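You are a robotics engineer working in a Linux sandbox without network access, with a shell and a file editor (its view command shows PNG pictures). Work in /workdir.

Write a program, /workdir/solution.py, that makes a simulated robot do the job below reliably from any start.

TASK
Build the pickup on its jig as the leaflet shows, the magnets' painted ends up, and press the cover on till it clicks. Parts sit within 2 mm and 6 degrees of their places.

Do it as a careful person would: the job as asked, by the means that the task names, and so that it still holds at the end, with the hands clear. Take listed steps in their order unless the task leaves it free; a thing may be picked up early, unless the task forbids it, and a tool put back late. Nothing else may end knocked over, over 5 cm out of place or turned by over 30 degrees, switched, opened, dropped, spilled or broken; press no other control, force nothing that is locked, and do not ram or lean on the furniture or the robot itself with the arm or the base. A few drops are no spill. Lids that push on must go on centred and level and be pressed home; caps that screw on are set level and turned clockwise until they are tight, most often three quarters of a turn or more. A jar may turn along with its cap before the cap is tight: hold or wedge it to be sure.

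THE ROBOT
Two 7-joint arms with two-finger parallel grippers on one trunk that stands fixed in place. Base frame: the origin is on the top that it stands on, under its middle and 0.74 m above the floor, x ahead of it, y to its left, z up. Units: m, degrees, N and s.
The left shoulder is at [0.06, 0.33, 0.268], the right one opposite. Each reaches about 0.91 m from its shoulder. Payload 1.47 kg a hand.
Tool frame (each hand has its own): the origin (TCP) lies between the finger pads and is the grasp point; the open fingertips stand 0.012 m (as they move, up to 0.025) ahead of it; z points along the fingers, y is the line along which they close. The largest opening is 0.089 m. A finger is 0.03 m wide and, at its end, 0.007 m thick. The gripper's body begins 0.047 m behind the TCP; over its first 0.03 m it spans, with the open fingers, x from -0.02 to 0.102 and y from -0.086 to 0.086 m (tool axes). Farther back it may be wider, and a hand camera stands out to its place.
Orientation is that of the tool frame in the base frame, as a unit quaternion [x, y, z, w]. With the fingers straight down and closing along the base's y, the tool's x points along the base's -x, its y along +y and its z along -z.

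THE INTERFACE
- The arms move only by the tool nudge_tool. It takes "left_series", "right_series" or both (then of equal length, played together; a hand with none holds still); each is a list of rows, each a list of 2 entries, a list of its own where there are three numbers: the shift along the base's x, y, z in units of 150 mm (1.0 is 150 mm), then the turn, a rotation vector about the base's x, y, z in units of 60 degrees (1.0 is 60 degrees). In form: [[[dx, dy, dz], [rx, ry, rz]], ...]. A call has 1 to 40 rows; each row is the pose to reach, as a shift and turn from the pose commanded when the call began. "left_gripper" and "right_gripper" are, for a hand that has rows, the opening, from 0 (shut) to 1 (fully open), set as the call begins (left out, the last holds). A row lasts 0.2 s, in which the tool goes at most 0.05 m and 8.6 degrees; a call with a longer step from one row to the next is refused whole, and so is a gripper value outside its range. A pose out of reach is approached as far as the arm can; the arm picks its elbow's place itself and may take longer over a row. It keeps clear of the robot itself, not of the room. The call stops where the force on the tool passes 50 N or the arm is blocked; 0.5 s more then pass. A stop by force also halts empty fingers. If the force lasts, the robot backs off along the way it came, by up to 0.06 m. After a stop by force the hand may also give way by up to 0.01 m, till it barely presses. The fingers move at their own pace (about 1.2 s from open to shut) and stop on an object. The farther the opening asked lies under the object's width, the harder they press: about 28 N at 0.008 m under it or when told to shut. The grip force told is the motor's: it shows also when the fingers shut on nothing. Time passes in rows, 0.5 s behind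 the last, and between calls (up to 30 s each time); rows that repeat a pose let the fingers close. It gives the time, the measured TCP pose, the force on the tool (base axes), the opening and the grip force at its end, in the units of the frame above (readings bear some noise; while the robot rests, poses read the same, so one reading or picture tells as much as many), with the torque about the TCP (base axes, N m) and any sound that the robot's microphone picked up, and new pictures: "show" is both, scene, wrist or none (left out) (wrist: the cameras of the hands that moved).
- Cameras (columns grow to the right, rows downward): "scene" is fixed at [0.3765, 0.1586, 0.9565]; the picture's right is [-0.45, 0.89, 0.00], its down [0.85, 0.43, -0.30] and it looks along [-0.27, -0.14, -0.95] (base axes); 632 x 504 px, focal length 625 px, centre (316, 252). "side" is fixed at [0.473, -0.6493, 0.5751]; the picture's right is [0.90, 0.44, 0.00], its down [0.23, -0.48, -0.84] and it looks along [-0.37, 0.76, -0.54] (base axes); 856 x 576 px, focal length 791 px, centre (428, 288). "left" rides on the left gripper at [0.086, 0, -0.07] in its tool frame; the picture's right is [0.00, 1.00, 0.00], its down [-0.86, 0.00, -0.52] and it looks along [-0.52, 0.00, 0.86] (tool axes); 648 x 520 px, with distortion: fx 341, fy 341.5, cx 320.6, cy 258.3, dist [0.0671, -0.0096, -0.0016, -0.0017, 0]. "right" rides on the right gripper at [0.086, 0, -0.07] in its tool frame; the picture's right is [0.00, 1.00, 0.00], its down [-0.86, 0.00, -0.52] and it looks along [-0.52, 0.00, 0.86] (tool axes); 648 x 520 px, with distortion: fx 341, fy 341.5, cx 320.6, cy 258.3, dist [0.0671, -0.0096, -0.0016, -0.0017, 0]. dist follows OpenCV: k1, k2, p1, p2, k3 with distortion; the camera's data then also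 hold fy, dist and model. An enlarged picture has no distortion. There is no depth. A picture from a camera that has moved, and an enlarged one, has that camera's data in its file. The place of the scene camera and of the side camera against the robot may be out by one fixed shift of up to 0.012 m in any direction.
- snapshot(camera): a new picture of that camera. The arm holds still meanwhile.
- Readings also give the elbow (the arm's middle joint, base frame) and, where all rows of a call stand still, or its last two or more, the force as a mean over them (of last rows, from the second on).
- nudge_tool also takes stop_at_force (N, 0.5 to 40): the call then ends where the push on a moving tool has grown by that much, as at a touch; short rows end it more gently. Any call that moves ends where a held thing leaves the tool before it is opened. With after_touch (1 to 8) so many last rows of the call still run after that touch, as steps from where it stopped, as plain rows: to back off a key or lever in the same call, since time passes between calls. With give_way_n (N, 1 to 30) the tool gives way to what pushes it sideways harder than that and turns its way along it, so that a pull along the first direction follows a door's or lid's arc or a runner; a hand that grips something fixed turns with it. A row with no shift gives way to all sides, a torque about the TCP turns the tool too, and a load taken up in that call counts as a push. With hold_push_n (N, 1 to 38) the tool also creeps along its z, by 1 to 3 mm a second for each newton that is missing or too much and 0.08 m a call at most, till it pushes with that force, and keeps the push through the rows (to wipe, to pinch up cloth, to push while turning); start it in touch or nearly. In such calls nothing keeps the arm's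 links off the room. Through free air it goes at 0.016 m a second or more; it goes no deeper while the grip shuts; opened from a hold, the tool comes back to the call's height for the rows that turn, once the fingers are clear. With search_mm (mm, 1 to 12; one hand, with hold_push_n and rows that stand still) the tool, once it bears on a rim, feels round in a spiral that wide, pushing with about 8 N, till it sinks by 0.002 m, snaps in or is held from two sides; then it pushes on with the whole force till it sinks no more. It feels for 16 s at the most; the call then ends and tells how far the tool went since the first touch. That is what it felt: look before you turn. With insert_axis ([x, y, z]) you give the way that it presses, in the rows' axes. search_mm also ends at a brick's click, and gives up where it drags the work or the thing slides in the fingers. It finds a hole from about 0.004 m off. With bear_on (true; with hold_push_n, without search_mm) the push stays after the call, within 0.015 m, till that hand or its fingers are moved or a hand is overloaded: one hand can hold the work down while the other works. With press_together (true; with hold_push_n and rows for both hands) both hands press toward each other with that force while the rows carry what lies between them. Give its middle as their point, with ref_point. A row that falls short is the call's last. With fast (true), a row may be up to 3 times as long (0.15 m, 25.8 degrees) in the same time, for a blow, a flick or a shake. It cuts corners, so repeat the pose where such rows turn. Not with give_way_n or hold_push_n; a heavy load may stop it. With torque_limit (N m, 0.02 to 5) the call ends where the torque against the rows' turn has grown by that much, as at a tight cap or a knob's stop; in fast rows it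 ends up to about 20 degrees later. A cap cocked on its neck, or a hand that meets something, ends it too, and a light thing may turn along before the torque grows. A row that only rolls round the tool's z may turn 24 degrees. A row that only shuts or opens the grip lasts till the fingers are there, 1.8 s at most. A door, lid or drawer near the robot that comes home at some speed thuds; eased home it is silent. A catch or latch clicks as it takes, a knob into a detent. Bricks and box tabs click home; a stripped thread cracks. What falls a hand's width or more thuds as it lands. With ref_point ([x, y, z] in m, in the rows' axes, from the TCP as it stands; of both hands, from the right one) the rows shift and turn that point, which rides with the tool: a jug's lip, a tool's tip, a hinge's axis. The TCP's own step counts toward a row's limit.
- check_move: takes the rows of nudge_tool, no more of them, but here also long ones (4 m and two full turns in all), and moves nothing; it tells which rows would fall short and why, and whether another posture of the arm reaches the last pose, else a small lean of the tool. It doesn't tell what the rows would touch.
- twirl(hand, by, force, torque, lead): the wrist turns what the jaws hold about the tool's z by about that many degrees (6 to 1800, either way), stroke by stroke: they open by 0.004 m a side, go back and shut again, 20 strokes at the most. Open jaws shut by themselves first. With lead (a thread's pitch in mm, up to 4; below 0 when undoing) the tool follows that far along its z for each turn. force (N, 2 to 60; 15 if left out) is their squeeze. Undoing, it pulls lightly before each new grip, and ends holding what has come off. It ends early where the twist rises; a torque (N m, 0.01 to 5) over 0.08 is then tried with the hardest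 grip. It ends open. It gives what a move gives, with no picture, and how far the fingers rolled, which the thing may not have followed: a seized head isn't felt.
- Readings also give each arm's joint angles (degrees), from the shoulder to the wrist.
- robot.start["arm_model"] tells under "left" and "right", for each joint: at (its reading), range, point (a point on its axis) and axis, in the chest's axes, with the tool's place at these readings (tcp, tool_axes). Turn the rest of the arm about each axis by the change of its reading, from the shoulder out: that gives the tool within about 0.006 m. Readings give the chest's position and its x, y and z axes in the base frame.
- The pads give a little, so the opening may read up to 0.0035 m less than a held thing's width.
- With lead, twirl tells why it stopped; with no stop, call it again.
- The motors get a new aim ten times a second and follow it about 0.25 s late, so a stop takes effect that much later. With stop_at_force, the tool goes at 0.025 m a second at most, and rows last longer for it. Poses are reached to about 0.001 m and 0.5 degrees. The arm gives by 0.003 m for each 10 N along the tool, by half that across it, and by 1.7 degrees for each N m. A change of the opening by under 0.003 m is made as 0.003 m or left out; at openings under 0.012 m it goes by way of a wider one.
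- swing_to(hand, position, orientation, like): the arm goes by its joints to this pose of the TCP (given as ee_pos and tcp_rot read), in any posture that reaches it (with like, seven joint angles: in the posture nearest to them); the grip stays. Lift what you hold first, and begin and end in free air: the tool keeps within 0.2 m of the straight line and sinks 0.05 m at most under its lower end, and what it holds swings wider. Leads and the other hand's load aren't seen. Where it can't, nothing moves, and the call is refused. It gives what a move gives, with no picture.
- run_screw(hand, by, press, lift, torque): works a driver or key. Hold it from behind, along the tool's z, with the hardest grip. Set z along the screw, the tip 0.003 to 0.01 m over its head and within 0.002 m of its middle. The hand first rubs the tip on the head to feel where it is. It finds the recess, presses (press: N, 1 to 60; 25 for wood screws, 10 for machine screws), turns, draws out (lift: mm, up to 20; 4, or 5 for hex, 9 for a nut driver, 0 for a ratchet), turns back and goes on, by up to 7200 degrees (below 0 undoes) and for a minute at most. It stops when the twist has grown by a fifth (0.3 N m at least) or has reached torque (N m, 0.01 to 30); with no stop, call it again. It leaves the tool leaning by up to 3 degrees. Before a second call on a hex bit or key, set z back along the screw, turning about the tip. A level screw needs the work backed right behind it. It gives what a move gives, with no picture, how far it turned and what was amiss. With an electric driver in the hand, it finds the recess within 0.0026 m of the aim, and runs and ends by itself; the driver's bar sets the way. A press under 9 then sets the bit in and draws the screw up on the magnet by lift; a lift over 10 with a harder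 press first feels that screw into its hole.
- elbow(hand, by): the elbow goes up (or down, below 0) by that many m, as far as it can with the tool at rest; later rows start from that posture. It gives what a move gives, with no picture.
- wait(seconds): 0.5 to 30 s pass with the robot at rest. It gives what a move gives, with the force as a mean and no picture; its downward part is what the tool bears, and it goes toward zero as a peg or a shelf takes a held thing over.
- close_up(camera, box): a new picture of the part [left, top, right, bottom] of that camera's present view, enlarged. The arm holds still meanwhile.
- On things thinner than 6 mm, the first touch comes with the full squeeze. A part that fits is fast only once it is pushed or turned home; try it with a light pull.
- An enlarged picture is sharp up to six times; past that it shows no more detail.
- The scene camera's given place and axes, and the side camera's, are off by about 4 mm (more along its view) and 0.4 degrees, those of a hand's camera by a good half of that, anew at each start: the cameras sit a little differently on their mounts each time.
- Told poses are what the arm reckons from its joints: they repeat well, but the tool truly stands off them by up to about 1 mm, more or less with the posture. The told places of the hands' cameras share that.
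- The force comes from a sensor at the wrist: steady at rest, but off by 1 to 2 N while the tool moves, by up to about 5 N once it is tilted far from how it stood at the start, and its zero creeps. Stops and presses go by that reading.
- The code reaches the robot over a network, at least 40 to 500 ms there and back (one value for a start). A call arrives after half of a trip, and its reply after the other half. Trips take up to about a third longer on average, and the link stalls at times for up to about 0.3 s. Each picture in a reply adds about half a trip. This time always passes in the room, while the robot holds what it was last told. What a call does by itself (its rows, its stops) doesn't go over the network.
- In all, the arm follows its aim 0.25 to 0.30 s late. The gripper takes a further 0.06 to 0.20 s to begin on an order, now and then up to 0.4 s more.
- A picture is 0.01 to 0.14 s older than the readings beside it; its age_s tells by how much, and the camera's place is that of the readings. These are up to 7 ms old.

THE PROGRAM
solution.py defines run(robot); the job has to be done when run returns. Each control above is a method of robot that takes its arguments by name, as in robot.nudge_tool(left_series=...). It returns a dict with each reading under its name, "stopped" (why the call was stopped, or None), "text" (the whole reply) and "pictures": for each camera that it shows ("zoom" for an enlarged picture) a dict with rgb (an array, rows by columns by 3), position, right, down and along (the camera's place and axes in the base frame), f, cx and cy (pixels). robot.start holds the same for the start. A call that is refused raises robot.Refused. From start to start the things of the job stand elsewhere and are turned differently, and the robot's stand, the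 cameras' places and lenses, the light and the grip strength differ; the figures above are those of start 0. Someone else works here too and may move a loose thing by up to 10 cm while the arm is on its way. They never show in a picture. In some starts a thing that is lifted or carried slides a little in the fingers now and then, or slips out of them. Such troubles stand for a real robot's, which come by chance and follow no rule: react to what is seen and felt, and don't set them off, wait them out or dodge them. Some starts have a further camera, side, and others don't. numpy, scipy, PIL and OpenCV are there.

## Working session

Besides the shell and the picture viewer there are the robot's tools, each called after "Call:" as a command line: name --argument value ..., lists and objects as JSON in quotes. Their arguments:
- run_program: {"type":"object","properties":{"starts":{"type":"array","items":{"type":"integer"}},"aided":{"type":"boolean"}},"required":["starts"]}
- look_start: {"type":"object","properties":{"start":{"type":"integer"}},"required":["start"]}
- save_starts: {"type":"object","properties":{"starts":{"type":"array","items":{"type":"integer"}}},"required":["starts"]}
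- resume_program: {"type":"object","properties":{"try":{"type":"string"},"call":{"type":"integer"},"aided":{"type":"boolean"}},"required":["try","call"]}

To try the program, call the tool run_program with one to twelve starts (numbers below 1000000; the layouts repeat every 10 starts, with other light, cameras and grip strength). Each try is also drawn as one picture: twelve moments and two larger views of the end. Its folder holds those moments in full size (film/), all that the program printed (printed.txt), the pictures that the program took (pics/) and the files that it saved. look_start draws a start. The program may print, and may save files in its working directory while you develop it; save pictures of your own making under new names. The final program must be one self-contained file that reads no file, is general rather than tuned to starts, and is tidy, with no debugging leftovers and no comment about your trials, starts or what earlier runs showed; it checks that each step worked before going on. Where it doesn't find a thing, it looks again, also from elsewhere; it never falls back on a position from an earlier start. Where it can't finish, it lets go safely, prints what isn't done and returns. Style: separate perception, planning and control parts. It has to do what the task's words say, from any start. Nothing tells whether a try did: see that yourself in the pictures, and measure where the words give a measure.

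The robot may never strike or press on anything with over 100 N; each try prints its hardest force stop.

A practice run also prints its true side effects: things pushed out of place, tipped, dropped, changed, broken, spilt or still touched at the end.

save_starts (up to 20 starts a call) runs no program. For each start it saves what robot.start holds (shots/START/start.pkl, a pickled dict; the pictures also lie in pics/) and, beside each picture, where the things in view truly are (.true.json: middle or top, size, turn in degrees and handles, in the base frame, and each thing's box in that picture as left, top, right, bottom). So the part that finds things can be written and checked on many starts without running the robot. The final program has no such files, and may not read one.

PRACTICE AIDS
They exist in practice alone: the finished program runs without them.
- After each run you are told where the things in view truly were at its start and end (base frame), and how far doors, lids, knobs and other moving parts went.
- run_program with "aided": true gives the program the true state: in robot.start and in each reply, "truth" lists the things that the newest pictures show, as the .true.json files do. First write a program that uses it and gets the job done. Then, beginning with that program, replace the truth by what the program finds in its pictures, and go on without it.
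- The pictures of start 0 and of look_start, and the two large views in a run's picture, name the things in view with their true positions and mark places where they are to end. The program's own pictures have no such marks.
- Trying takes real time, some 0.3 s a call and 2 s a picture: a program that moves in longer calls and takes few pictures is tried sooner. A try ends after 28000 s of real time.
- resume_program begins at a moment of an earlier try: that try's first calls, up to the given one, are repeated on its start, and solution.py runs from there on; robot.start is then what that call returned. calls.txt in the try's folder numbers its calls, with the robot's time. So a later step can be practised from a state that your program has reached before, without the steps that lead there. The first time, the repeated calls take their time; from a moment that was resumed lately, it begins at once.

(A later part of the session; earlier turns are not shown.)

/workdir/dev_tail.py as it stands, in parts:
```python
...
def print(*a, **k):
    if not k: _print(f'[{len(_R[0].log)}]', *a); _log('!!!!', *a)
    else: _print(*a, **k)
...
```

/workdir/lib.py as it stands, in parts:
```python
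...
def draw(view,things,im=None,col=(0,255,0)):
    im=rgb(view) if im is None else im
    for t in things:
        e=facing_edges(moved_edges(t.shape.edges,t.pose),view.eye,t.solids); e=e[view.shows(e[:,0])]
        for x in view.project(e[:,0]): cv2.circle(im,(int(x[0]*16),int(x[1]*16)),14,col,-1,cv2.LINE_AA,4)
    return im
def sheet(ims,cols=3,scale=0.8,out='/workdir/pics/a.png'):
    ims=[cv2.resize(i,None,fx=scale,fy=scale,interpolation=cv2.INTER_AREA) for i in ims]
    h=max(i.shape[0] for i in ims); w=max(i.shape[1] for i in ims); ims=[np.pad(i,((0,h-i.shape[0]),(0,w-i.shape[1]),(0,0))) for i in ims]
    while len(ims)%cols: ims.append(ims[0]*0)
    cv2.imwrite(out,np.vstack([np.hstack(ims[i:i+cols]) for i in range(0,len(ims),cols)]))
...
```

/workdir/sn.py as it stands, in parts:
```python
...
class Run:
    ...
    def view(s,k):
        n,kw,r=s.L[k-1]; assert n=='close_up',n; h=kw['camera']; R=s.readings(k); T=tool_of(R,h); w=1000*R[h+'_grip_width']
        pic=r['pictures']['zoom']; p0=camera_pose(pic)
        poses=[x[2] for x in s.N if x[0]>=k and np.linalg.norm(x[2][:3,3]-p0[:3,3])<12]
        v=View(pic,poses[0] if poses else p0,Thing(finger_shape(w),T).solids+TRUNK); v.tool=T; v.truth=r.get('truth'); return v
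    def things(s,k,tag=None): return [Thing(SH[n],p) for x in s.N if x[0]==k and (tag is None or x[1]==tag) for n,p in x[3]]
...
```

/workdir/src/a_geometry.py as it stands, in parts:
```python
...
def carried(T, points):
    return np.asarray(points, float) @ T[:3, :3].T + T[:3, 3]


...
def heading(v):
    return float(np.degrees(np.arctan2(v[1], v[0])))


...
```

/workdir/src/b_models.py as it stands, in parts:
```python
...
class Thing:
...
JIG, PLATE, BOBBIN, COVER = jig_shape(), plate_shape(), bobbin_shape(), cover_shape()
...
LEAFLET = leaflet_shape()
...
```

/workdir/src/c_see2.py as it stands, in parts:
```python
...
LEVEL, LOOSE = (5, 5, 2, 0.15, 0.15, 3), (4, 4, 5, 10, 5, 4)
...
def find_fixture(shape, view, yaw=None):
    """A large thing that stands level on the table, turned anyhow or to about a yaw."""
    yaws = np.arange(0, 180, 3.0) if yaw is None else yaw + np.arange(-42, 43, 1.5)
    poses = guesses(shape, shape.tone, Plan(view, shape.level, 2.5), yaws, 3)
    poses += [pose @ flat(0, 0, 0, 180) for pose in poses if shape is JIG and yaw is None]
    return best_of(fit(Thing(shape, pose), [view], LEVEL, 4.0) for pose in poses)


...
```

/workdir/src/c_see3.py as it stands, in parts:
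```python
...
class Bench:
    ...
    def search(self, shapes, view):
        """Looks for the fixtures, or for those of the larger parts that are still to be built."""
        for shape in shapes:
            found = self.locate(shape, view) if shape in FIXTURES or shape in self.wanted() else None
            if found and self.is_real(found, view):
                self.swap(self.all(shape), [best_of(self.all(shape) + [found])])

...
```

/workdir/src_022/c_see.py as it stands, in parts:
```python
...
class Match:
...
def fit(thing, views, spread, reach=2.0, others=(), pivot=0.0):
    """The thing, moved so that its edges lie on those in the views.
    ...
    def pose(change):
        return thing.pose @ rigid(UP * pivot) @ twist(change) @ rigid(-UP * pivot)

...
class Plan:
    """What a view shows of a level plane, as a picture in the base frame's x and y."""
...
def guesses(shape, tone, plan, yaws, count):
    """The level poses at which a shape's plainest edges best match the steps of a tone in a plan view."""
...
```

View /workdir/start0/pics/000_side.png

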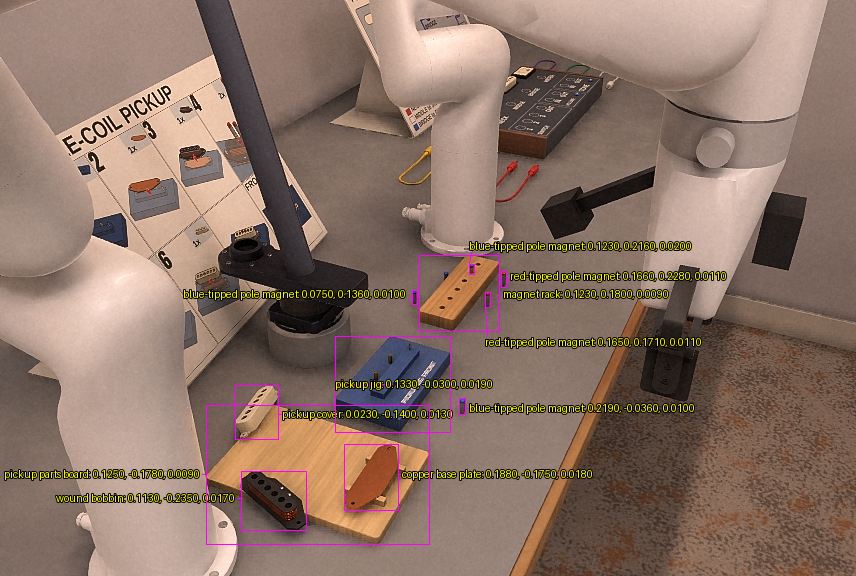

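View /workdir/start0/pics/000_scene.png

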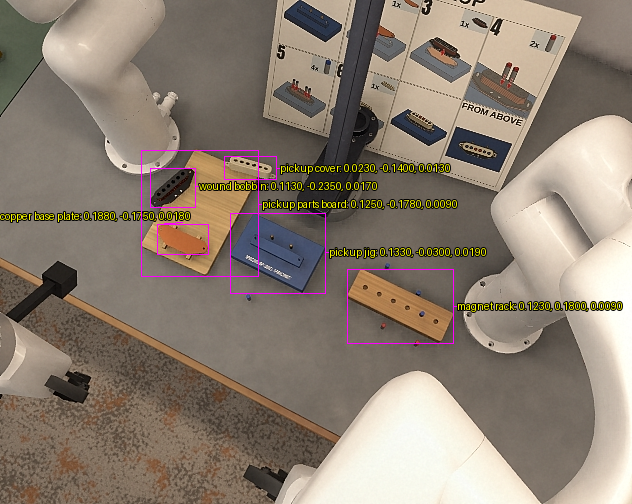

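```bash
cd /workdir && cat sn.py; sed -n 1,181p src/c_see.py
```

```text
exec(open('/workdir/lib.py').read())
SH={s.name:s for s in (JIG,RACK,BOARD,LEAFLET,PLATE,BOBBIN,COVER,*MAGNETS)}
class Run:
    def __init__(s,run):
        s.dir=f'/workdir/runs/{run}'; s.S,s.L=pickle.load(open(s.dir+'/rec.pkl','rb')); s.N=pickle.load(open(s.dir+'/snap.pkl','rb'))
    def readings(s,k):
        R=dict(s.S)
        for n,kw,r in s.L[:k]:
            if isinstance(r,dict): R.update(r)
        return R
    def view(s,k):
        n,kw,r=s.L[k-1]; assert n=='close_up',n; h=kw['camera']; R=s.readings(k); T=tool_of(R,h); w=1000*R[h+'_grip_width']
        pic=r['pictures']['zoom']; p0=camera_pose(pic)
        poses=[x[2] for x in s.N if x[0]>=k and np.linalg.norm(x[2][:3,3]-p0[:3,3])<12]
        v=View(pic,poses[0] if poses else p0,Thing(finger_shape(w),T).solids+TRUNK); v.tool=T; v.truth=r.get('truth'); return v
    def things(s,k,tag=None): return [Thing(SH[n],p) for x in s.N if x[0]==k and (tag is None or x[1]==tag) for n,p in x[3]]
if __name__=='__main__':
    R=Run(sys.argv[1]); ims=[]
    for a in sys.argv[2:]:
        k=int(a.strip('r')); v=R.view(k); im=rgb(v) if 'r' in a else draw(v,R.things(k)); cv2.putText(im,str(k),(5,25),0,0.8,(0,255,255),2); ims.append(im)
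    sheet(ims,2 if len(ims)<=4 else 3,1.0 if len(ims)<=4 else 0.8)


# ======================================================================================
# Perception: pictures, and finding a shape in them
# ======================================================================================

def camera_pose(picture):
    axes = np.column_stack([picture["right"], picture["down"], picture["along"]])
    return rigid(1000 * np.array(picture["position"]), Rotation.from_matrix(axes).as_matrix())


class View:
    """An undistorted picture, the pose of its camera and the solids that block its sight."""

    def __init__(self, picture, pose, blinds=()):
        self.pose, self.eye, self.blinds = pose, pose[:3, 3], list(blinds)
        self.focal, self.centre = picture["f"], np.array([picture["cx"], picture["cy"]]) - 0.5
        self.image = cv2.GaussianBlur(np.log(picture["rgb"].astype(np.float32) + 12), (0, 0), 0.8)
        self.size = np.array(self.image.shape[1::-1])

    def project(self, points):
        p = (points - self.eye) @ self.pose[:3, :3]
        return self.centre + self.focal * p[..., :2] / np.maximum(p[..., 2:], 1.0)

    def scale(self, point):
        """Pixels to a millimetre at a point."""
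        return self.focal / max((point - self.eye) @ self.pose[:3, 2], 1.0)

    def at_height(self, points, z):
        """Where the lines of sight through the points reach a height."""
        rays = points - self.eye
        return self.eye + rays * (z - self.eye[2]) / rays[..., 2:]

    def footprint(self, z):
        """Where the picture's corners fall on a level plane, or a far point for those that don't."""
        rays = unit(np.c_[rectangle(*self.size, *(self.size / 2 - self.centre)), np.full(4, self.focal)]) @ self.pose[:3, :3].T
        return self.eye + rays * (z - self.eye[2]) / np.minimum(rays[:, 2:], -0.2)

    def aim(self, z):
        return self.at_height(carried(self.pose, np.r_[self.size / 2 - self.centre, self.focal]), z)

    def colours(self, pixels, blur=0.0):
        image = cv2.GaussianBlur(self.image, (0, 0), blur) if blur > 0.5 else self.image
        return cv2.remap(image, pixels.astype(np.float32), None, cv2.INTER_LINEAR, borderMode=cv2.BORDER_REPLICATE)

    def frames(self, points):
        pixels = self.project(points)
        return np.all((pixels > 3) & (pixels < self.size - 4), -1)

    def shows(self, points, solids=()):
        seen = self.frames(points)
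        for solid in self.blinds:
            seen &= ~solid.hides(points, self.eye, 0.2)
        for solid in solids:
            seen &= ~solid.hides(points, self.eye)
        return seen


def facing_edges(edges, eye, solids=()):
    """The edge samples that show from a point, with tangents that have the thing on their left."""
    left, right = ((edges[:, k] * (eye - edges[:, 0])).sum(1) > 0 for k in (2, 3))
    edges = edges.copy()
    edges[right, 1] *= -1
    edges = edges[left != right]
    for solid in solids:
        edges = edges[~solid.hides(edges[:, 0], eye)]
    return edges


def find_edges(view, edges, reach):
    """Looks across each edge sample, so many pixels either way, for the likeliest step in colour.

    Gives the pixels found, the directions searched, how far each step can be trusted, and whether its tone is right.
    """
    pixels = view.project(edges[:, 0])
    along = unit(view.project(edges[:, 0] + 0.1 * edges[:, 1]) - pixels)
    inward = along[:, ::-1] * [1, -1]
    steps = np.arange(-np.ceil(reach) - 2, np.ceil(reach) + 2.5)
    lines = pixels[:, None] + steps[:, None] * inward[:, None]
    profile = np.mean([view.colours(lines + k * along[:, None]) for k in (-1.5, 0, 1.5)], 0)
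    change = profile[:, 2:] - profile[:, :-2]
    plain, toned = np.linalg.norm(change, axis=2), np.einsum("nsc,ntc->nst", change, edges[:, 4:]).max(2)
    toned = np.where(edges[:, 4].any(1)[:, None], toned, 0.7 * plain)
    strength = np.maximum(toned, 0) + 0.3 * plain
    before, peak, after = strength[:, :-2], strength[:, 1:-1], strength[:, 2:]
    merit = np.sqrt(peak) * ((peak >= before) & (peak >= after)) * np.exp(-0.7 * (steps[2:-2] / reach) ** 2)
    best = np.arange(len(edges)), merit.argmax(1)
    fraction = 0.5 * (before - after)[best] / np.minimum((before - 2 * peak + after)[best], -1e-6)
    offsets = steps[2:-2][best[1]] + np.clip(fraction, -0.5, 0.5)
    trust = np.clip(peak[best] / 0.04 - 0.5, 0, 1) * (merit[best] > 0)
    return pixels + offsets[:, None] * inward, inward, trust, toned[:, 1:-1][best] > 0


class Match:
    """A thing's edges paired with the steps in colour that the views show within some millimetres of them."""

    def __init__(self, thing, views, reach, others=()):
        edges, self.pairs, trust, in_tone, facing = moved_edges(thing.shape.edges, thing.pose), [], [[]], [[]], 0
        for view in views:
            shown = facing_edges(edges, view.eye, thing.solids)
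            facing += len(shown)
            shown = shown[view.shows(shown[:, 0], others)]
            if len(shown):
                scale = view.scale(thing.middle)
                pixels, inward, trusted, toned = find_edges(view, shown, max(2.0, reach * scale))
                self.pairs.append((view, carried(inverse(thing.pose), shown[:, 0]), pixels, inward / (1 + scale / 4)))
                trust.append(trusted)
                in_tone.append(toned)
        self.trust, self.in_tone = np.concatenate(trust), np.concatenate(in_tone)
        self.sight = len(self.trust) / max(facing, 1)

    def misses(self, pose):
        """How far each edge is off at a pose, in units of a pixel and a quarter of a millimetre."""
        return np.concatenate([[]] + [((view.project(carried(pose, points)) - pixels) * inward).sum(1)
                                      for view, points, pixels, inward in self.pairs])

    def support(self, pose, tolerance=0.6):
        borne_out = self.trust * (0.4 + 0.6 * self.in_tone) * (np.abs(self.misses(pose)) < tolerance)
        return float(borne_out.sum() / max(len(borne_out), 1) * min(self.sight / 0.25, 1))


def fit(thing, views, spread, reach=2.0, others=(), pivot=0.0):
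    """The thing, moved so that its edges lie on those in the views.

    spread: how far it may be from where it is believed to be, along and about its own axes, which meet at the height pivot.
    """
    def pose(change):
        return thing.pose @ rigid(UP * pivot) @ twist(change) @ rigid(-UP * pivot)

    change, prior = np.zeros(6), np.diag(np.asarray(spread, float) ** -2.0)
    for stage in (reach, 0.6 * reach, 0.3 * reach + 0.2, 0.5, 0.4):
        match = Match(Thing(thing.shape, pose(change)), views, stage, others)
        for _ in range(3):
            miss = match.misses(pose(change))
            slopes = np.column_stack([match.misses(pose(change + 0.01 * e)) - miss for e in np.eye(6)]) / 0.01
            weights = match.trust / (1 + (miss / (0.8 * stage)) ** 2) * 80 / max(len(miss), 80) / 0.3 ** 2
            change -= np.linalg.solve(slopes.T * weights @ slopes + prior, slopes.T * weights @ miss + prior @ change)
    return Thing(thing.shape, pose(change), match.support(pose(change)), match.sight)


class Plan:
    """What a view shows of a level plane, as a picture in the base frame's x and y."""

    def __init__(self, view, z, cell, around=None, radius=400.0):
        around, corners = view.aim(z) if around is None else around, view.footprint(z)[:, :2]
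        low = np.maximum(corners.min(0), around[:2] - radius)
        high = np.maximum(np.minimum(corners.max(0), around[:2] + radius), low + 8 * cell)
        x, y = np.meshgrid(*[np.arange(a, b, cell) for a, b in zip(low, high)])
        self.cell, self.points = cell, np.dstack([x, y, np.full(x.shape, float(z))])
        self.image = view.colours(view.project(self.points), 0.35 * cell * view.scale(view.aim(z)))
        self.seen = view.frames(self.points).astype(np.uint8)

    def slopes(self, tone):
        """The directions in which a tone rises, each as long as the rise is plain, up to one."""
        level = self.image @ tone.astype(np.float32)
        rise = np.dstack([cv2.Sobel(level, -1, 1, 0), cv2.Sobel(level, -1, 0, 1)]) / 4
        rise *= cv2.erode(self.seen, np.ones((3, 3)))[..., None]
        return rise / np.sqrt((rise ** 2).sum(2, keepdims=True) + 0.08 ** 2)


def peaks(score, apart, count):
    """Indices of the highest values that lie some cells apart, best first."""
    tops = np.argwhere(score >= cv2.dilate(score, np.ones((2 * int(apart) + 1,) * 2)))
    return [tuple(top) for top in tops[np.argsort(-score[tuple(tops.T)])[:count]]]


def guesses(shape, tone, plan, yaws, count):
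    """The level poses at which a shape's plainest edges best match the steps of a tone in a plan view."""
    edges = shape.edges[np.abs(shape.edges[:, 0, 2] - shape.level) < 2.5]
    half = int(np.linalg.norm(edges[:, 0, :2], axis=1).max() / plan.cell) + 2
    slopes = cv2.copyMakeBorder(plan.slopes(tone), half, half, half, half, cv2.BORDER_CONSTANT)
    slopes = cv2.GaussianBlur(slopes, (0, 0), 0.7)
    scores = []
    for yaw in yaws:
        turned = moved_edges(edges, flat(0, 0, 0, yaw))
        columns, rows = np.round(turned[:, 0, :2] / plan.cell).astype(int).T + half
        template = np.zeros((2 * half + 1, 2 * half + 1, 2), np.float32)
        np.add.at(template, (rows, columns), np.cross(UP, turned[:, 1])[:, :2] / len(edges))
        scores.append(cv2.matchTemplate(slopes, template, cv2.TM_CCORR))
    best, which = np.max(scores, 0), np.argmax(scores, 0)
    return [flat(*(plan.points[top] - UP * shape.level), yaws[which[top]]) for top in peaks(best, 5 / plan.cell, count)]
```

```bash
cd /workdir && cat src/c_see2.py
```

```text
# ======================================================================================
# Perception: finding the things of the job
# ======================================================================================

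FIXTURES, PARTS = (JIG, RACK, BOARD), (PLATE, BOBBIN, COVER)
LEVEL, LOOSE = (5, 5, 2, 0.15, 0.15, 3), (4, 4, 5, 10, 5, 4)
STANDING, LEANING, LYING = (2, 2, 0.01, 0.01, 0.01, 0.01), (0.5, 0.5, 0.01, 4, 4, 0.01), (0.01, 2, 2, 8, 0.01, 0.01)
RARITY = {STANDING: 0.0, LEANING: 0.08, LYING: 0.14}
CAP_TONES = {RED_MAGNET: np.array([1, -1.5, 0.5]), BLUE_MAGNET: np.array([-1, 0, 1])}


def best_of(things):
    return max(things, key=lambda thing: thing.merit, default=None)


def solids_of(things):
    return [solid for thing in things for solid in thing.solids]


def true_mount(view, tool, opening):
    """The camera's pose on its hand, from how it sees the fingers; None if they are not plain to see."""
    shape = finger_shape(opening)
    fingers = best_of(fit(Thing(shape, tool @ rigid(shift)), [view], (3, 3, 4, 0.25, 0.25, 0.25), 2.5)
                      for shift in itertools.product((0, -3.5, 3.5), repeat=3))
    return inverse(fingers.pose) @ view.pose if fingers.support > 0.8 else None


def find_fixture(shape, view, yaw=None):
    """A large thing that stands level on the table, turned anyhow or to about a yaw."""
    yaws = np.arange(0, 180, 3.0) if yaw is None else yaw + np.arange(-42, 43, 1.5)
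    poses = guesses(shape, shape.tone, Plan(view, shape.level, 2.5), yaws, 3)
    poses += [pose @ flat(0, 0, 0, 180) for pose in poses if shape is JIG and yaw is None]
    return best_of(fit(Thing(shape, pose), [view], LEVEL, 4.0) for pose in poses)


def find_part(shape, view, floor=10.0):
    """The plate, the bobbin or the cover, lying level or propped on an edge."""
    plan, yaws = Plan(view, floor + shape.level, 1.6), np.arange(0, 360 / len(shape.turns), 5.0)
    poses = [pose for tone in np.atleast_2d(shape.tone) for pose in guesses(shape, tone, plan, yaws, 3)]
    poses += [pose @ rigid((0, -8, 0), spin("z", 180)) for pose in poses if len(shape.turns) == 1]
    best = best_of(fit(Thing(shape, pose), [view], LOOSE, 3.0) for pose in poses)
    if 0.3 < best.support < 0.85:
        top = rigid(UP * shape.height)
        level = flat(*carried(best.pose, top[:3, 3]), heading(best.pose[:3, 0]))
        tilts = [rigid(R=spin("x", roll) @ spin("y", pitch)) for roll in (-26, 0, 26) for pitch in (-9, 0, 9)]
        best = best_of([best] + [fit(Thing(shape, level @ tilt @ inverse(top)), [view], LOOSE, 3.0) for tilt in tilts])
    return best


def refit(thing, view, others=(), height=None):
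    """A thing that is known to within a few millimetres, as a new view shows it; level if its height is given."""
    pose, spread = thing.pose, LOOSE
    if height is not None:
        pose, spread = flat(*pose[:2, 3], height, heading(pose[:3, 0])), LEVEL
    best = fit(Thing(thing.shape, pose), [view], spread, 3.0, others)
    for shifts in ([(x, y, 0) for x in (-4, 0, 4) for y in (-3.5, 3.5)], [(x, 0, 0) for x in (-7, -3.5, 3.5, 7)]):
        best = best_of([best] + [fit(Thing(thing.shape, pose @ rigid(shift)), [view], spread, 3.0, others) for shift in shifts])
        pose = pose @ rigid((0, carried(inverse(pose), best.pose[:3, 3])[1], 0))
    return best


def cap_spots(shape, view):
    """Points on the lines of sight along which a dot of a magnet's paint stands out from all round it."""
    plan = Plan(view, shape.level, 0.8)
    paint = cv2.GaussianBlur(plan.image @ CAP_TONES[shape].astype(np.float32), (0, 0), 1.0 / plan.cell)
    span = np.arange(-10, 11) * plan.cell
    ring = np.abs(np.hypot(span[:, None], span) - 6.3) < 0.6 * plan.cell
    contrast = (paint - cv2.dilate(paint, ring.astype(np.uint8))) * cv2.erode(plan.seen, np.ones((11, 11)))
    return [plan.points[(np.linalg.norm(plan.points - plan.points[top], axis=2) < 6) & (paint > paint[top] - contrast[top] / 2)].mean(0)
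            for top in peaks(contrast, 6 / plan.cell, 12) if contrast[top] > 0.36]


def floor_under(point, ground):
    """The height at which a thing would rest there, on the table or on one of some level things."""
    return max([solid.top for solid in solids_of(ground) if solid.distance((*point[:2], solid.top - 0.8)) < 0], default=0.0)


def slid(pose, point, eye, height):
    """A pose, moved along the line of sight till a point that rides with it is at a height.

    A picture tells a thing's direction much better than its distance.
    """
    return shifted(pose, (point - eye) * (height - point[2]) / (point - eye)[2])


def grounded(thing, view, ground):
    """A fixture set on the table, or a part lifted out of what it lies on."""
    floor = 0.0 if thing.shape in FIXTURES else min(floor_under(corner, ground) for corner in thing.corners)
    lift = floor - (thing.pose[2, 3] if thing.shape in FIXTURES else thing.corners[:, 2].min())
    if lift < 0 and thing.shape not in FIXTURES:
        return thing
    return replace(thing, pose=slid(thing.pose, thing.cap, view.eye, thing.cap[2] + lift))


def magnet_guesses(shape, view, spot, ground):
    """Yields (pose, spread) for the ways a magnet could stand, lie or lean in the rack with its cap on a line of sight."""
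    nearest = min(ground, key=lambda thing: thing.solids[0].distance(spot), default=None)
    along = (1, 0, 0) if nearest is None else nearest.pose[:3, 0]
    holes = [carried(rack.pose, (x, 0, RACK_FLOOR)) for rack in ground if rack.shape is RACK for x in RACK_HOLES]
    for floor in {0.0} | {solid.top for solid in solids_of(ground) if solid.distance(view.at_height(spot, solid.top)) < 40}:
        foot = view.at_height(spot, floor + shape.level) - shape.level * UP
        if floor_under(foot, ground) == floor and all(np.linalg.norm(foot - bottom) > 10 for bottom in holes):
            yield rigid(foot, axes_from(UP, along)), STANDING
        for axis in map(level_direction, range(0, 360, 10)):
            foot = view.at_height(spot, floor + POLE_RADIUS) - shape.level * axis
            if floor_under(foot + axis * shape.height / 2, ground) == floor:
                yield rigid(foot, axes_from(axis, -UP)), LYING
    for bottom in holes:
        cap, pivot = view.at_height(spot, RACK_FLOOR + shape.level), bottom + 4 * UP
        if np.linalg.norm((cap - bottom)[:2]) < 2:
            yield rigid(cap - shape.level * UP, axes_from(UP, along)), STANDING
        if angle_between(cap - pivot, UP) < 22:
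            yield rigid(pivot - 4 * unit(cap - pivot), axes_from(cap - pivot, along)), LEANING


def find_magnet(shape, spot, views, ground):
    """The magnet whose cap the first view shows at a spot; all views help to tell how it stands."""
    others = [solid for solid in solids_of(ground) if solid.distance(spot) < 40]

    def promise(guess):
        match = Match(Thing(shape, guess[0]), views, 0.8, others)
        return (match.support(guess[0]) + match.support(guess[0], 1.3)) / 2

    guessed = list(magnet_guesses(shape, views[0], spot, ground))
    lying = sorted((guess for guess in guessed if guess[1] is LYING), key=promise)[-2:]
    fitted = [(fit(Thing(shape, pose), views, spread, 1.3, others).pose, spread)
              for pose, spread in [guess for guess in guessed if guess[1] is not LYING] + lying]
    best = max(fitted, key=lambda guess: promise(guess) - RARITY[guess[1]], default=None)
    return best and replace(fit(Thing(shape, best[0]), views[:1], best[1], 0.6, others), support=promise(best))


def find_held(shape, tool, grip, view):
    """A part between the fingers, which may have slid or turned in the plane of their pads."""
    spread, pivot = (3, 0.5, 2, 2, 3, 0.7), shape.height - 4
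    slips = [(0, 0, 0), (0, -3, 0), (0, -6, 0), (0, 0, -10), (0, 0, 10), (3, 0, 0), (-3, 0, 0)]
    if shape in MAGNETS:
        # It is too small to show its distance or its tilt towards the camera, so it is taken to slide along its axis.
        grip = rigid(grip[:3, 3], axes_from(grip[:3, 2], np.cross((0, 1, 0), grip[:3, 2])))
        spread, slips = (0.01, 0.3, 3, 0.3, 0.5, 0.01), slips[:3]
    starts = [tool @ grip @ rigid((x, 0, z + pivot), spin("y", turn)) @ rigid(-UP * pivot) for x, z, turn in slips]
    found = [fit(Thing(shape, pose), [view], spread, 1.6, pivot=pivot) for pose in starts]
    return max(found, key=lambda part: part.support + 0.1 * (part is found[0]))
```

```bash
cd /workdir && cat lib.py | head -40; python3 sn.py 024_start0 22r
```

```text
import pickle,glob,sys,time
for _f in sorted(glob.glob('/workdir/src/*.py')):
    exec(compile(open(_f).read(),_f,'exec'))
np.set_printoptions(precision=2,suppress=True,linewidth=170)
def rgb(view): return np.clip(np.exp(view.image)-12,0,255).astype('u1')[...,::-1].copy()
def draw(view,things,im=None,col=(0,255,0)):
    im=rgb(view) if im is None else im
    for t in things:
        e=facing_edges(moved_edges(t.shape.edges,t.pose),view.eye,t.solids); e=e[view.shows(e[:,0])]
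        for x in view.project(e[:,0]): cv2.circle(im,(int(x[0]*16),int(x[1]*16)),14,col,-1,cv2.LINE_AA,4)
    return im
def sheet(ims,cols=3,scale=0.8,out='/workdir/pics/a.png'):
    ims=[cv2.resize(i,None,fx=scale,fy=scale,interpolation=cv2.INTER_AREA) for i in ims]
    h=max(i.shape[0] for i in ims); w=max(i.shape[1] for i in ims); ims=[np.pad(i,((0,h-i.shape[0]),(0,w-i.shape[1]),(0,0))) for i in ims]
    while len(ims)%cols: ims.append(ims[0]*0)
    cv2.imwrite(out,np.vstack([np.hstack(ims[i:i+cols]) for i in range(0,len(ims),cols)]))
CAM=rigid((85.5,0,-70.2),Rotation.from_matrix([[0,-0.8563,-0.5165],[1,0,0],[0,-0.5165,0.8563]]).as_matrix())
class Replay:
    """Feeds recorded replies to the program's classes, in order."""
    class Refused(Exception): pass
    def __init__(s,path): s.start,s.log=pickle.load(open(path,'rb')); s.i=0
def tool_of(r,h): return rigid(1000*np.array(r[h+'_ee_pos']),Rotation.from_quat(r[h+'_tcp_rot']).as_matrix())
def shots(path):
    """(hand, picture, tool, opening, truth, index) of every close_up of a record"""
    S,L=pickle.load(open(path,'rb')); out=[]; R=dict(S)
    for i,(n,k,r) in enumerate(L):
        if isinstance(r,dict): R.update(r)
        if n=='close_up' and isinstance(r,dict):
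            h=k['camera']; out.append((h,r['pictures']['zoom'],tool_of(R,h),1000*R[h+'_grip_width'],r.get('truth'),i))
    return S,out
def mount0(S,h): return inverse(tool_of(S,h))@camera_pose(S['pictures'][h])
def mkview(shot,mount):
    h,p,T,w=shot[:4]; return View(p,T@mount,Thing(finger_shape(w),T).solids+TRUNK)
```

View /workdir/pics/a.png

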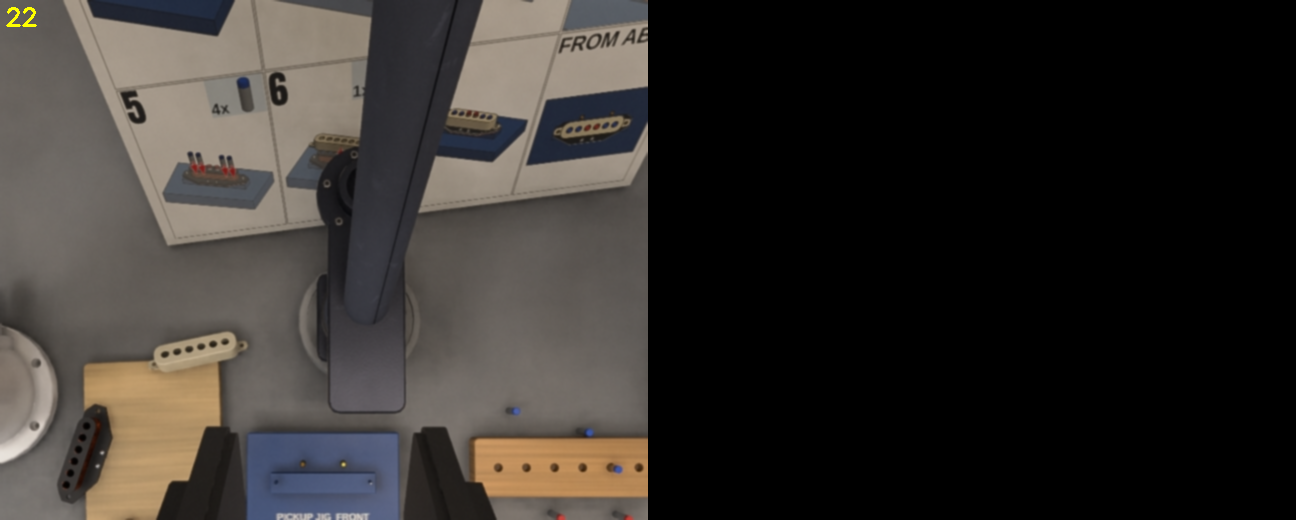

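```bash
cd /workdir && cat > t44.py <<'E'
exec(open('sn.py').read().split("if __name__")[0])
import re
ims=[]
for run in sys.argv[1:]:
    R=Run(run); txt=open(R.dir+'/log.txt').read(); m=re.search(r'\[\s*(\d+)\s+\d+\] find_leaflet',txt); k=int(m.group(1)); v=R.view(k)
    jig=[t for t in R.things(k) if t.shape is JIG][0]; yaw=heading(jig.pose[:3,0])
    poses=guesses(LEAFLET,LEAFLET.tone,Plan(v,2.0,2.5),yaw+np.arange(-42,43,1.5),3)
    out=[fit(Thing(LEAFLET,p),[v],LEVEL,4.0) for p in poses]
    f=find_fixture(LEAFLET,v,yaw)
    tr=[t for t in (v.truth or []) if 'leaflet' in t['name']]
    print(run,[(t.pose[:2,3].round().tolist(),round(heading(t.pose[:3,0])),round(t.support,2),round(t.sight,2)) for t in out],'->',round(f.support,2), carried(f.pose,(0,100,0))[:2].round(), tr and (tr[0]['centre'],tr[0].get('turn')))
    ims.append(draw(v,[f]))
sheet(ims,3,0.6)
E
python3 t44.py 024_start0 022_start0 022_start1 024_start2 024_start3 024_start5 024_start7 022_start8 024_start9
```

```text
024_start0 [([90.0, 48.0], 90, 0.4, 0.69), ([92.0, -8.0], 88, 0.27, 0.85), ([95.0, 101.0], 88, 0.39, 0.66)] -> 0.4 [-10.  48.] ([-0.196, 0.026, 0.133], None)
022_start0 [([91.0, 45.0], 89, 0.48, 0.72), ([90.0, 0.0], 89, 0.36, 0.83), ([-103.0, 47.0], 97, 0.78, 0.72)] -> 0.78 [-202.   34.] ([-0.196, 0.026, 0.133], None)
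022_start1 [([386.0, -201.0], -76, 0.67, 1.0), ([384.0, -193.0], -76, 0.67, 1.0), ([381.0, -183.0], -76, 0.63, 1.0)] -> 0.67 [ 483. -177.] ([0.477, -0.176, 0.133], None)
024_start2 [([409.0, -2.0], -95, 0.67, 0.95), ([411.0, 23.0], -95, 0.6, 0.99), ([407.0, -31.0], -95, 0.64, 0.89)] -> 0.67 [509. -10.] ([0.501, -0.013, 0.133], None)
024_start3 [([407.0, -39.0], -84, 0.7, 0.94), ([408.0, -50.0], -84, 0.71, 0.96), ([412.0, -82.0], -84, 0.59, 1.0)] -> 0.71 [507. -39.] ([0.502, -0.035, 0.133], None)
024_start5 [([365.0, -81.0], -83, 0.7, 0.93), ([364.0, -70.0], -83, 0.7, 0.92), ([361.0, -44.0], -83, 0.65, 0.87)] -> 0.7 [463. -58.] ([0.462, -0.066, 0.133], None)
024_start7 [([408.0, -57.0], -76, 0.65, 0.97), ([410.0, -65.0], -76, 0.67, 0.94), ([406.0, -51.0], -76, 0.67, 0.97)] -> 0.67 [503. -26.] ([0.499, -0.031, 0.133], None)
022_start8 [([402.0, -142.0], -79, 0.7, 0.93), ([400.0, -131.0], -79, 0.69, 0.92), ([404.0, -152.0], -79, 0.64, 0.96)] -> 0.7 [ 500. -123.] ([0.496, -0.121, 0.133], None)
024_start9 [([408.0, -132.0], -80, 0.76, 0.87), ([412.0, -150.0], -80, 0.71, 0.82), ([401.0, -90.0], -80, 0.57, 0.99)] -> 0.76 [ 507. -114.] ([0.505, -0.114, 0.133], None)
```

```bash
cd /workdir && cat exp12.py; echo ------; cat t32.py; echo ------; cat t33.py
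```

```text
import re, pickle
def run(robot):
    J = Job(robot); H = J.hands; out = []; rng = np.random.default_rng(int(abs(robot.start['left_ee_pos'][0])*1e4))
    J.behind = []
    for hand in HANDS:
        t = H.tool(hand); H.move(hand, raised(t, max(380 - t[2, 3], 0)))
    def probe(h, c, ang, z, lean, yaw):
        d = level_direction(ang); R = fingers_down(yaw, lean)
        radii = np.arange(172, 68, -3.0)
        poses = [rigid(np.r_[c, z] + d * r, R) for r in radii]
        first = gap(H.aims[h], raised(poses[0], 30))
        ways = [first * s for s in (0.25, 0.5, 0.75, 1)] + [gap(H.aims[h], p) for p in poses]
        rows = (np.array(ways) / np.repeat([150, 60], 3)).reshape(-1, 2, 3).tolist()
        t = robot.check_move(**{h + '_series': rows})['text']
        m = re.search(r'\(row (\d+): ([^;]*);', t)
        k = int(m.group(1)) - 5 if m else None
        out.append((h, c, ang, z, lean, yaw, H.opening(h), None if k is None else (radii[k] if k >= 0 else -1), m and m.group(2)))
    def go(h, p, yaw, opening):
        o = next(J.planner.ranked([Option(h, rigid(p, fingers_down(yaw)), 0, (13, 13))], H.postures(), J.room()), None)
        if o is None: return False
        J.park(other_hand(h)); J.swing_round(h, o.posture); H.set_opening(h, opening); return True
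    for h, c, angs in (('left', (60, -330), (10, 50, 90, 125)), ('right', (60, -330), (-25, 30))):
        for ang in angs:
            for yaw0 in (0, 120, 240):
                try:
                    if not go(h, np.r_[c, 170] + level_direction(ang) * 200, yaw0, rng.choice([13, 13, 27, 40, 78])): continue
                except Trouble as e: print(e); continue
                n = 0
                while n < 11:
                    yaw, lean = yaw0 + rng.uniform(-60, 60), rng.choice([0, 12, 24, 36, 45]) * rng.choice([-1, 1])
                    if lean * np.cos(np.radians(yaw - ang)) < -5: continue
                    probe(h, c, ang + rng.uniform(-20, 20), rng.uniform(25, 70), lean, yaw); n += 1
    pickle.dump(out, open('probe.pkl', 'wb'))
------
exec(open('lib.py').read())
import collections
from scipy.optimize import least_squares
D=sum((pickle.load(open(f,'rb')) for f in glob.glob('runs/023_*/probe.pkl')),[])
print(collections.Counter((d[8],d[7]==-1) for d in D))
D=[d for d in D if d[7] not in (None,-1) and d[8] and ('body' in d[8] or 'other' in d[8] or 'itself' in d[8]) and d[7]<165]
T=np.array([rigid(np.r_[0,0,z]+level_direction(ang)*(r+1.5),fingers_down(yaw,lean)) for h,c,ang,z,lean,yaw,w,r,why in D]); W=np.array([d[6] for d in D]); A=np.array([d[2] for d in D])
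def old(): return np.min([np.linalg.norm((T[:,:3,:3]@s[:3]+T[:,:3,3])[:,:2],axis=1)-46-s[3] for s in KEEP_OFF],0)
e=old(); print(len(D),'old',np.percentile(e,[0,5,25,50,75,95,100]))
for lo,hi in ((0,15),(20,30),(35,45),(70,80)): m=(W>lo)&(W<hi); print(' w',lo,m.sum(),np.percentile(e[m],[5,50,95]))
for a in range(-45,150,20): m=(A>=a)&(A<a+20); print(' ang',a,m.sum(),np.percentile(e[m],[5,50,95]) if m.any() else '')
for why in set(d[8] for d in D):
    for h in HANDS: m=np.array([d[8]==why and d[0]==h for d in D]); print(why,h,m.sum(),np.percentile(e[m],[5,50,95]) if m.any() else '',np.percentile(T[m,2,3],[5,50,95]) if m.any() else '')
pickle.dump((D,T,W,A),open('q3.pkl','wb'))
------
exec(open('lib.py').read())
from scipy.optimize import least_squares
D,T,W,A=pickle.load(open('q3.pkl','rb')); rng=np.random.default_rng(int(sys.argv[1])); R=T[:,:3,:3]; P=T[:,:3,3]
def model(p,C,K):
    col=p[:4*C].reshape(C,4); h=p[4*C:].reshape(K,5)
    y=h[:,1]+h[:,2]*W[:,None]/2
    base=P[:,None]+h[None,:,0,None]*R[:,None,:,0]+h[None,:,3,None]*R[:,None,:,2]
    c=np.concatenate([base+y[...,None]*R[:,None,:,1],base-y[...,None]*R[:,None,:,1]],1); r=np.r_[h[:,4],h[:,4]]
    d=np.linalg.norm(c[:,:,None]-col[:,:3],axis=3)-col[:,3]-r[:,None]
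    return d.min((1,2))
H0=np.array([[97,0,0,-80,43],[0,45,.5,-44,45],[0,3,.8,12,47],[-28,0,0,-80,58],[0,20,.5,-20,50]],float)
for C,K in ((2,4),(3,4),(3,5),(4,5)):
    best=None
    for _ in range(8):
        p0=np.r_[np.c_[rng.normal(0,4,(C,2)),np.sort(rng.uniform(0,200,C)),np.full(C,52)].ravel(),(H0[:K]+rng.normal(0,1,(K,5))*[5,5,.1,8,3]).ravel()]
        r=least_squares(model,p0,args=(C,K),loss='soft_l1',f_scale=2,max_nfev=50,x_scale=np.r_[np.ones(4*C),np.tile([1,1,.03,1,1],K)])
        if best is None or r.cost<best.cost: best=r
    e=model(best.x,C,K); print(C,K,np.percentile(e,[0,2,10,50,90,98,100]).round(1),best.x[:4*C].reshape(-1,4).round().tolist(),best.x[4*C:].reshape(-1,5).round(1).tolist())
```

```bash
cd /workdir && grep -n -E "meet|!!!!|plan_pick|make_room" runs/024_start5/log.txt | sed -E 's/ +/ /g' | cut -c1-230 | head -60
```

```text
52:[ 23 46] plan_pick <opt right c69 [115.8 56.9 44.3] lean26 yaw-94 g14 [ 18 43 77 114 -36 88 -153]> (0.6s)
118:[ 61 126] plan_pick <opt right c34 [184.3 51.3 42.5] lean1 yaw-93 g0 [ -18 48 97 135 -54 66 -155]> (0.1s)
168:[ 89 168] plan_pick <opt right c57 [ 227.3 -366.5 39.7] lean0 yaw-1 g14 [ 52 -33 -46 158 150 -51 -147]> (0.8s)
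221:[120 219] plan_pick <opt left c66 [ 225.7 -308.1 39.7] lean0 yaw-1 g14 [79 44 -5 71 4 65 72]> (0.4s)
276:[152 273] plan_pick <opt left c43 [ 279.5 -289.9 36.7] lean0 yaw-76 g0 [71 43 0 72 0 65 -6]> (1.7s)
317:[175 311] plan_pick <opt left c62 [ 180. -321.5 48.7] lean15 yaw44 g17 [ 67 39 12 84 7 51 116]> (1.0s)
372:[207 363] plan_pick <opt right c170 [ 145.4 -385.9 36.4] lean27 yaw-31 g40 [ 64 -45 -77 155 148 -69 -126]> (0.6s)
395:[220 394] nudge r [ 145.2 -385.9 110.1] w 12.7 F [-0.3 -0.3 -0.1] [ 67 -47 -80 156 146 -68 -124] right hand out of reach, approached as far as the arm can: row 1 (row 1: the arm would meet the robot's body; short by 0.01 m and
396:[221 395] nudge r [ 145.4 -386. 108.3] w 12.7 F [ 0. 0.3 -0.3] [ 67 -47 -80 156 146 -68 -124] right hand out of reach, approached as far as the arm can: row 1 (row 1: the arm would meet the robot's body; short by 0.016 m and 0
397:[221 395] !!!! blue magnet in hole 1: the right hand fell short of its pose
398:[221 395] plan_pick <opt right c176 [ 149.3 -387.2 36.3] lean50 yaw149 g57 [ 38 -41 -73 156 -23 94 -150]> (0.9s)
414:[230 413] nudge r [ 149.4 -387.5 100.4] w 12.7 F [0.3 0.3 0. ] [ 41 -38 -77 157 -24 90 -151] right hand out of reach, approached as far as the arm can: row 2 (row 2: the arm would meet the robot's body; short by 0.022 m and 0.
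415:[231 414] nudge r [ 149.4 -387.4 100.5] w 12.7 F [-0.1 0.3 -0.2] [ 41 -38 -77 157 -24 90 -151] right hand out of reach, approached as far as the arm can: row 1 (row 1: the arm would meet the robot's body; short by 0.021 m and 
416:[231 414] !!!! blue magnet in hole 1: the right hand fell short of its pose
417:[231 414] plan_pick <opt right c178 [ 143.3 -389.4 36.4] lean27 yaw-61 g40 [ 40 30 -103 155 -153 -65 150]> (1.0s)
436:[240 442] plan_pick <opt right c196 [ 145.2 -385.1 36.4] lean27 yaw-31 g40 [ 56 29 -101 153 -159 -62 143]> (0.9s)
446:[244 450] nudge r [ 145. -385.1 108.3] w 12.7 F [ 0. -0.2 -0.2] [ 52 33 -98 154 -154 -61 137] right hand out of reach, approached as far as the arm can: row 1 (row 1: the arm would meet the robot's body; short by 0.009 m and 0
447:[245 451] nudge r [ 145.1 -385.2 108.4] w 12.7 F [ 0. -0.1 -0.1] [ 52 33 -98 154 -154 -61 137] right hand out of reach, approached as far as the arm can: row 1 (row 1: the arm would meet the robot's body; short by 0.025 m and 
448:[245 451] !!!! blue magnet in hole 1: the right hand fell short of its pose
449:[245 451] plan_pick <opt right c220 [ 148.3 -387.2 36.3] lean50 yaw149 g57 [ 79 40 -107 156 22 93 149]> (1.0s)
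466:[255 470] nudge r [ 148.8 -387. 101.5] w 12.7 F [ 0.4 -0.2 -0.2] [ 76 37 -103 157 22 89 152] right hand out of reach, approached as far as the arm can: row 1 (row 1: the arm would meet the robot's body; short by 0.004 m and 0.
467:[256 471] nudge r [ 148.7 -387.2 101.7] w 12.7 F [-0.1 0. -0.2] [ 76 37 -104 157 22 89 151] right hand out of reach, approached as far as the arm can: row 1 (row 1: the arm would meet the robot's body; short by 0.022 m and 0.0
468:[256 471] !!!! blue magnet in hole 1: the right hand fell short of its pose
469:[256 471] plan_pick <opt right c239 [ 146.1 -385.8 36.4] lean27 yaw-31 g40 [ 59 20 -100 152 -165 -59 153]> (1.1s)
486:[266 490] nudge r [ 146.1 -385.9 108.3] w 12.7 F [ 0.2 0.2 -0.4] [ 52 27 -96 153 -159 -59 145] right hand out of reach, approached as far as the arm can: row 1 (row 1: the arm would meet the robot's body; short by 0.009 m and 
487:[267 491] nudge r [ 146. -385.6 108.5] w 12.7 F [ 0.1 0.4 -0.4] [ 52 27 -96 154 -159 -59 145] right hand out of reach, approached as far as the arm can: row 1 (row 1: the arm would meet the robot's body; short by 0.025 m and 0
488:[267 491] !!!! blue magnet in hole 1: the right hand fell short of its pose
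489:[267 491] plan_pick <opt right c262 [ 148.3 -387.3 36.3] lean50 yaw149 g57 [ 69 73 -98 153 36 109 125]> (1.2s)
507:[278 511] nudge r [ 148.4 -387.4 100.1] w 12.7 F [-0.2 0.4 -0.2] [ 68 74 -94 154 39 108 125] right hand out of reach, approached as far as the arm can: row 2 (row 2: the arm would meet the robot's body; short by 0.022 m and 0.
508:[279 512] nudge r [ 148.4 -387.4 100.2] w 12.7 F [-0.1 0.2 -0.4] [ 68 74 -94 154 39 108 125] right hand out of reach, approached as far as the arm can: row 1 (row 1: the arm would meet the robot's body; short by 0.021 m and 0.
509:[279 512] !!!! blue magnet in hole 1: the right hand fell short of its pose
510:[279 512] plan_pick <opt right c285 [ 146.1 -385.4 36.4] lean27 yaw-31 g40 [ 48 59 -104 157 -143 -75 112]> (0.8s)
539:[297 551] nudge r [ 145.5 -385.7 108.2] w 12.7 F [ 0.3 0. -0.1] [ 46 60 -102 158 -140 -74 111] right hand out of reach, approached as far as the arm can: row 1 (row 1: the arm would meet the robot's body; short by 0.009 m and 
540:[298 552] nudge r [ 145.6 -385.8 108.3] w 12.7 F [ 0.4 0. -0.1] [ 46 60 -102 158 -140 -74 111] right hand out of reach, approached as far as the arm can: row 1 (row 1: the arm would meet the robot's body; short by 0.025 m and 
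541:[298 552] !!!! blue magnet in hole 1: the right hand fell short of its pose
542:[298 552] plan_pick <opt right c310 [ 147.5 -387. 36.3] lean50 yaw149 g57 [ 25 47 -69 141 -156 -76 -44]> (1.5s)
555:[304 563] nudge r [ 147.8 -387.1 101.7] w 12.7 F [ 0.3 0.4 -0.1] [ 22 47 -65 141 -155 -73 -42] right hand out of reach, approached as far as the arm can: row 1 (row 1: the arm would meet the robot's body; short by 0.004 m and 
556:[305 564] nudge r [ 147.7 -387.1 101.8] w 12.7 F [-0.1 0.2 -0.2] [ 22 47 -65 141 -155 -73 -42] right hand out of reach, approached as far as the arm can: row 1 (row 1: the arm would meet the robot's body; short by 0.022 m and 
557:[305 564] !!!! blue magnet in hole 1: the right hand fell short of its pose
558:[305 564] plan_pick <opt right c176 [ 143.1 -389.4 36.4] lean27 yaw-61 g40 [ 44 21 -103 154 -159 -61 161]> (1.5s)
571:[309 573] plan_pick <opt right c325 [ 143.9 -386.8 36.4] lean27 yaw-46 g40 [ 49 25 -101 154 -159 -62 151]> (1.5s)
579:[311 579] plan_pick <opt right c313 [ 145.3 -385.7 36.4] lean27 yaw-31 g40 [ 59 20 -100 153 -165 -59 153]> (1.4s)
587:[314 586] nudge r [ 145.2 -385.9 108.7] w 12.7 F [ 0.4 -0.4 -0.3] [ 51 32 -97 154 -155 -61 138] right hand out of reach, approached as far as the arm can: row 1 (row 1: the arm would meet the robot's body; short by 0.009 m and
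588:[315 587] nudge r [ 145.3 -386. 108.8] w 12.7 F [ 0.6 -0.1 -0.3] [ 51 32 -97 154 -155 -61 138] right hand out of reach, approached as far as the arm can: row 1 (row 1: the arm would meet the robot's body; short by 0.017 m and 
589:[315 587] !!!! blue magnet in hole 1: the right hand fell short of its pose
590:[315 587] plan_pick <opt right c347 [ 146.5 -389.7 36.3] lean50 yaw134 g57 [ 67 43 -106 156 26 96 151]> (1.6s)
608:[325 608] nudge r [ 146.6 -389.6 100.3] w 12.7 F [ 0.2 -0.2 -0.6] [ 63 45 -100 156 30 94 148] right hand out of reach, approached as far as the arm can: row 2 (row 2: the arm would meet the robot's body; short by 0.022 m and 0
609:[326 609] nudge r [ 146.6 -389.6 100.3] w 12.7 F [ 0.1 -0.2 -0.5] [ 64 45 -100 156 30 94 148] right hand out of reach, approached as far as the arm can: row 1 (row 1: the arm would meet the robot's body; short by 0.021 m and 0
610:[326 609] !!!! blue magnet in hole 1: the right hand fell short of its pose
611:[326 609] !!!! Stopped: gave up on the blue magnet in hole 1. Not done: blue magnet in hole 1, blue magnet in hole 6, cover.
620:[331 619] !!!! real 899 cpu 98 sim 619.0
```

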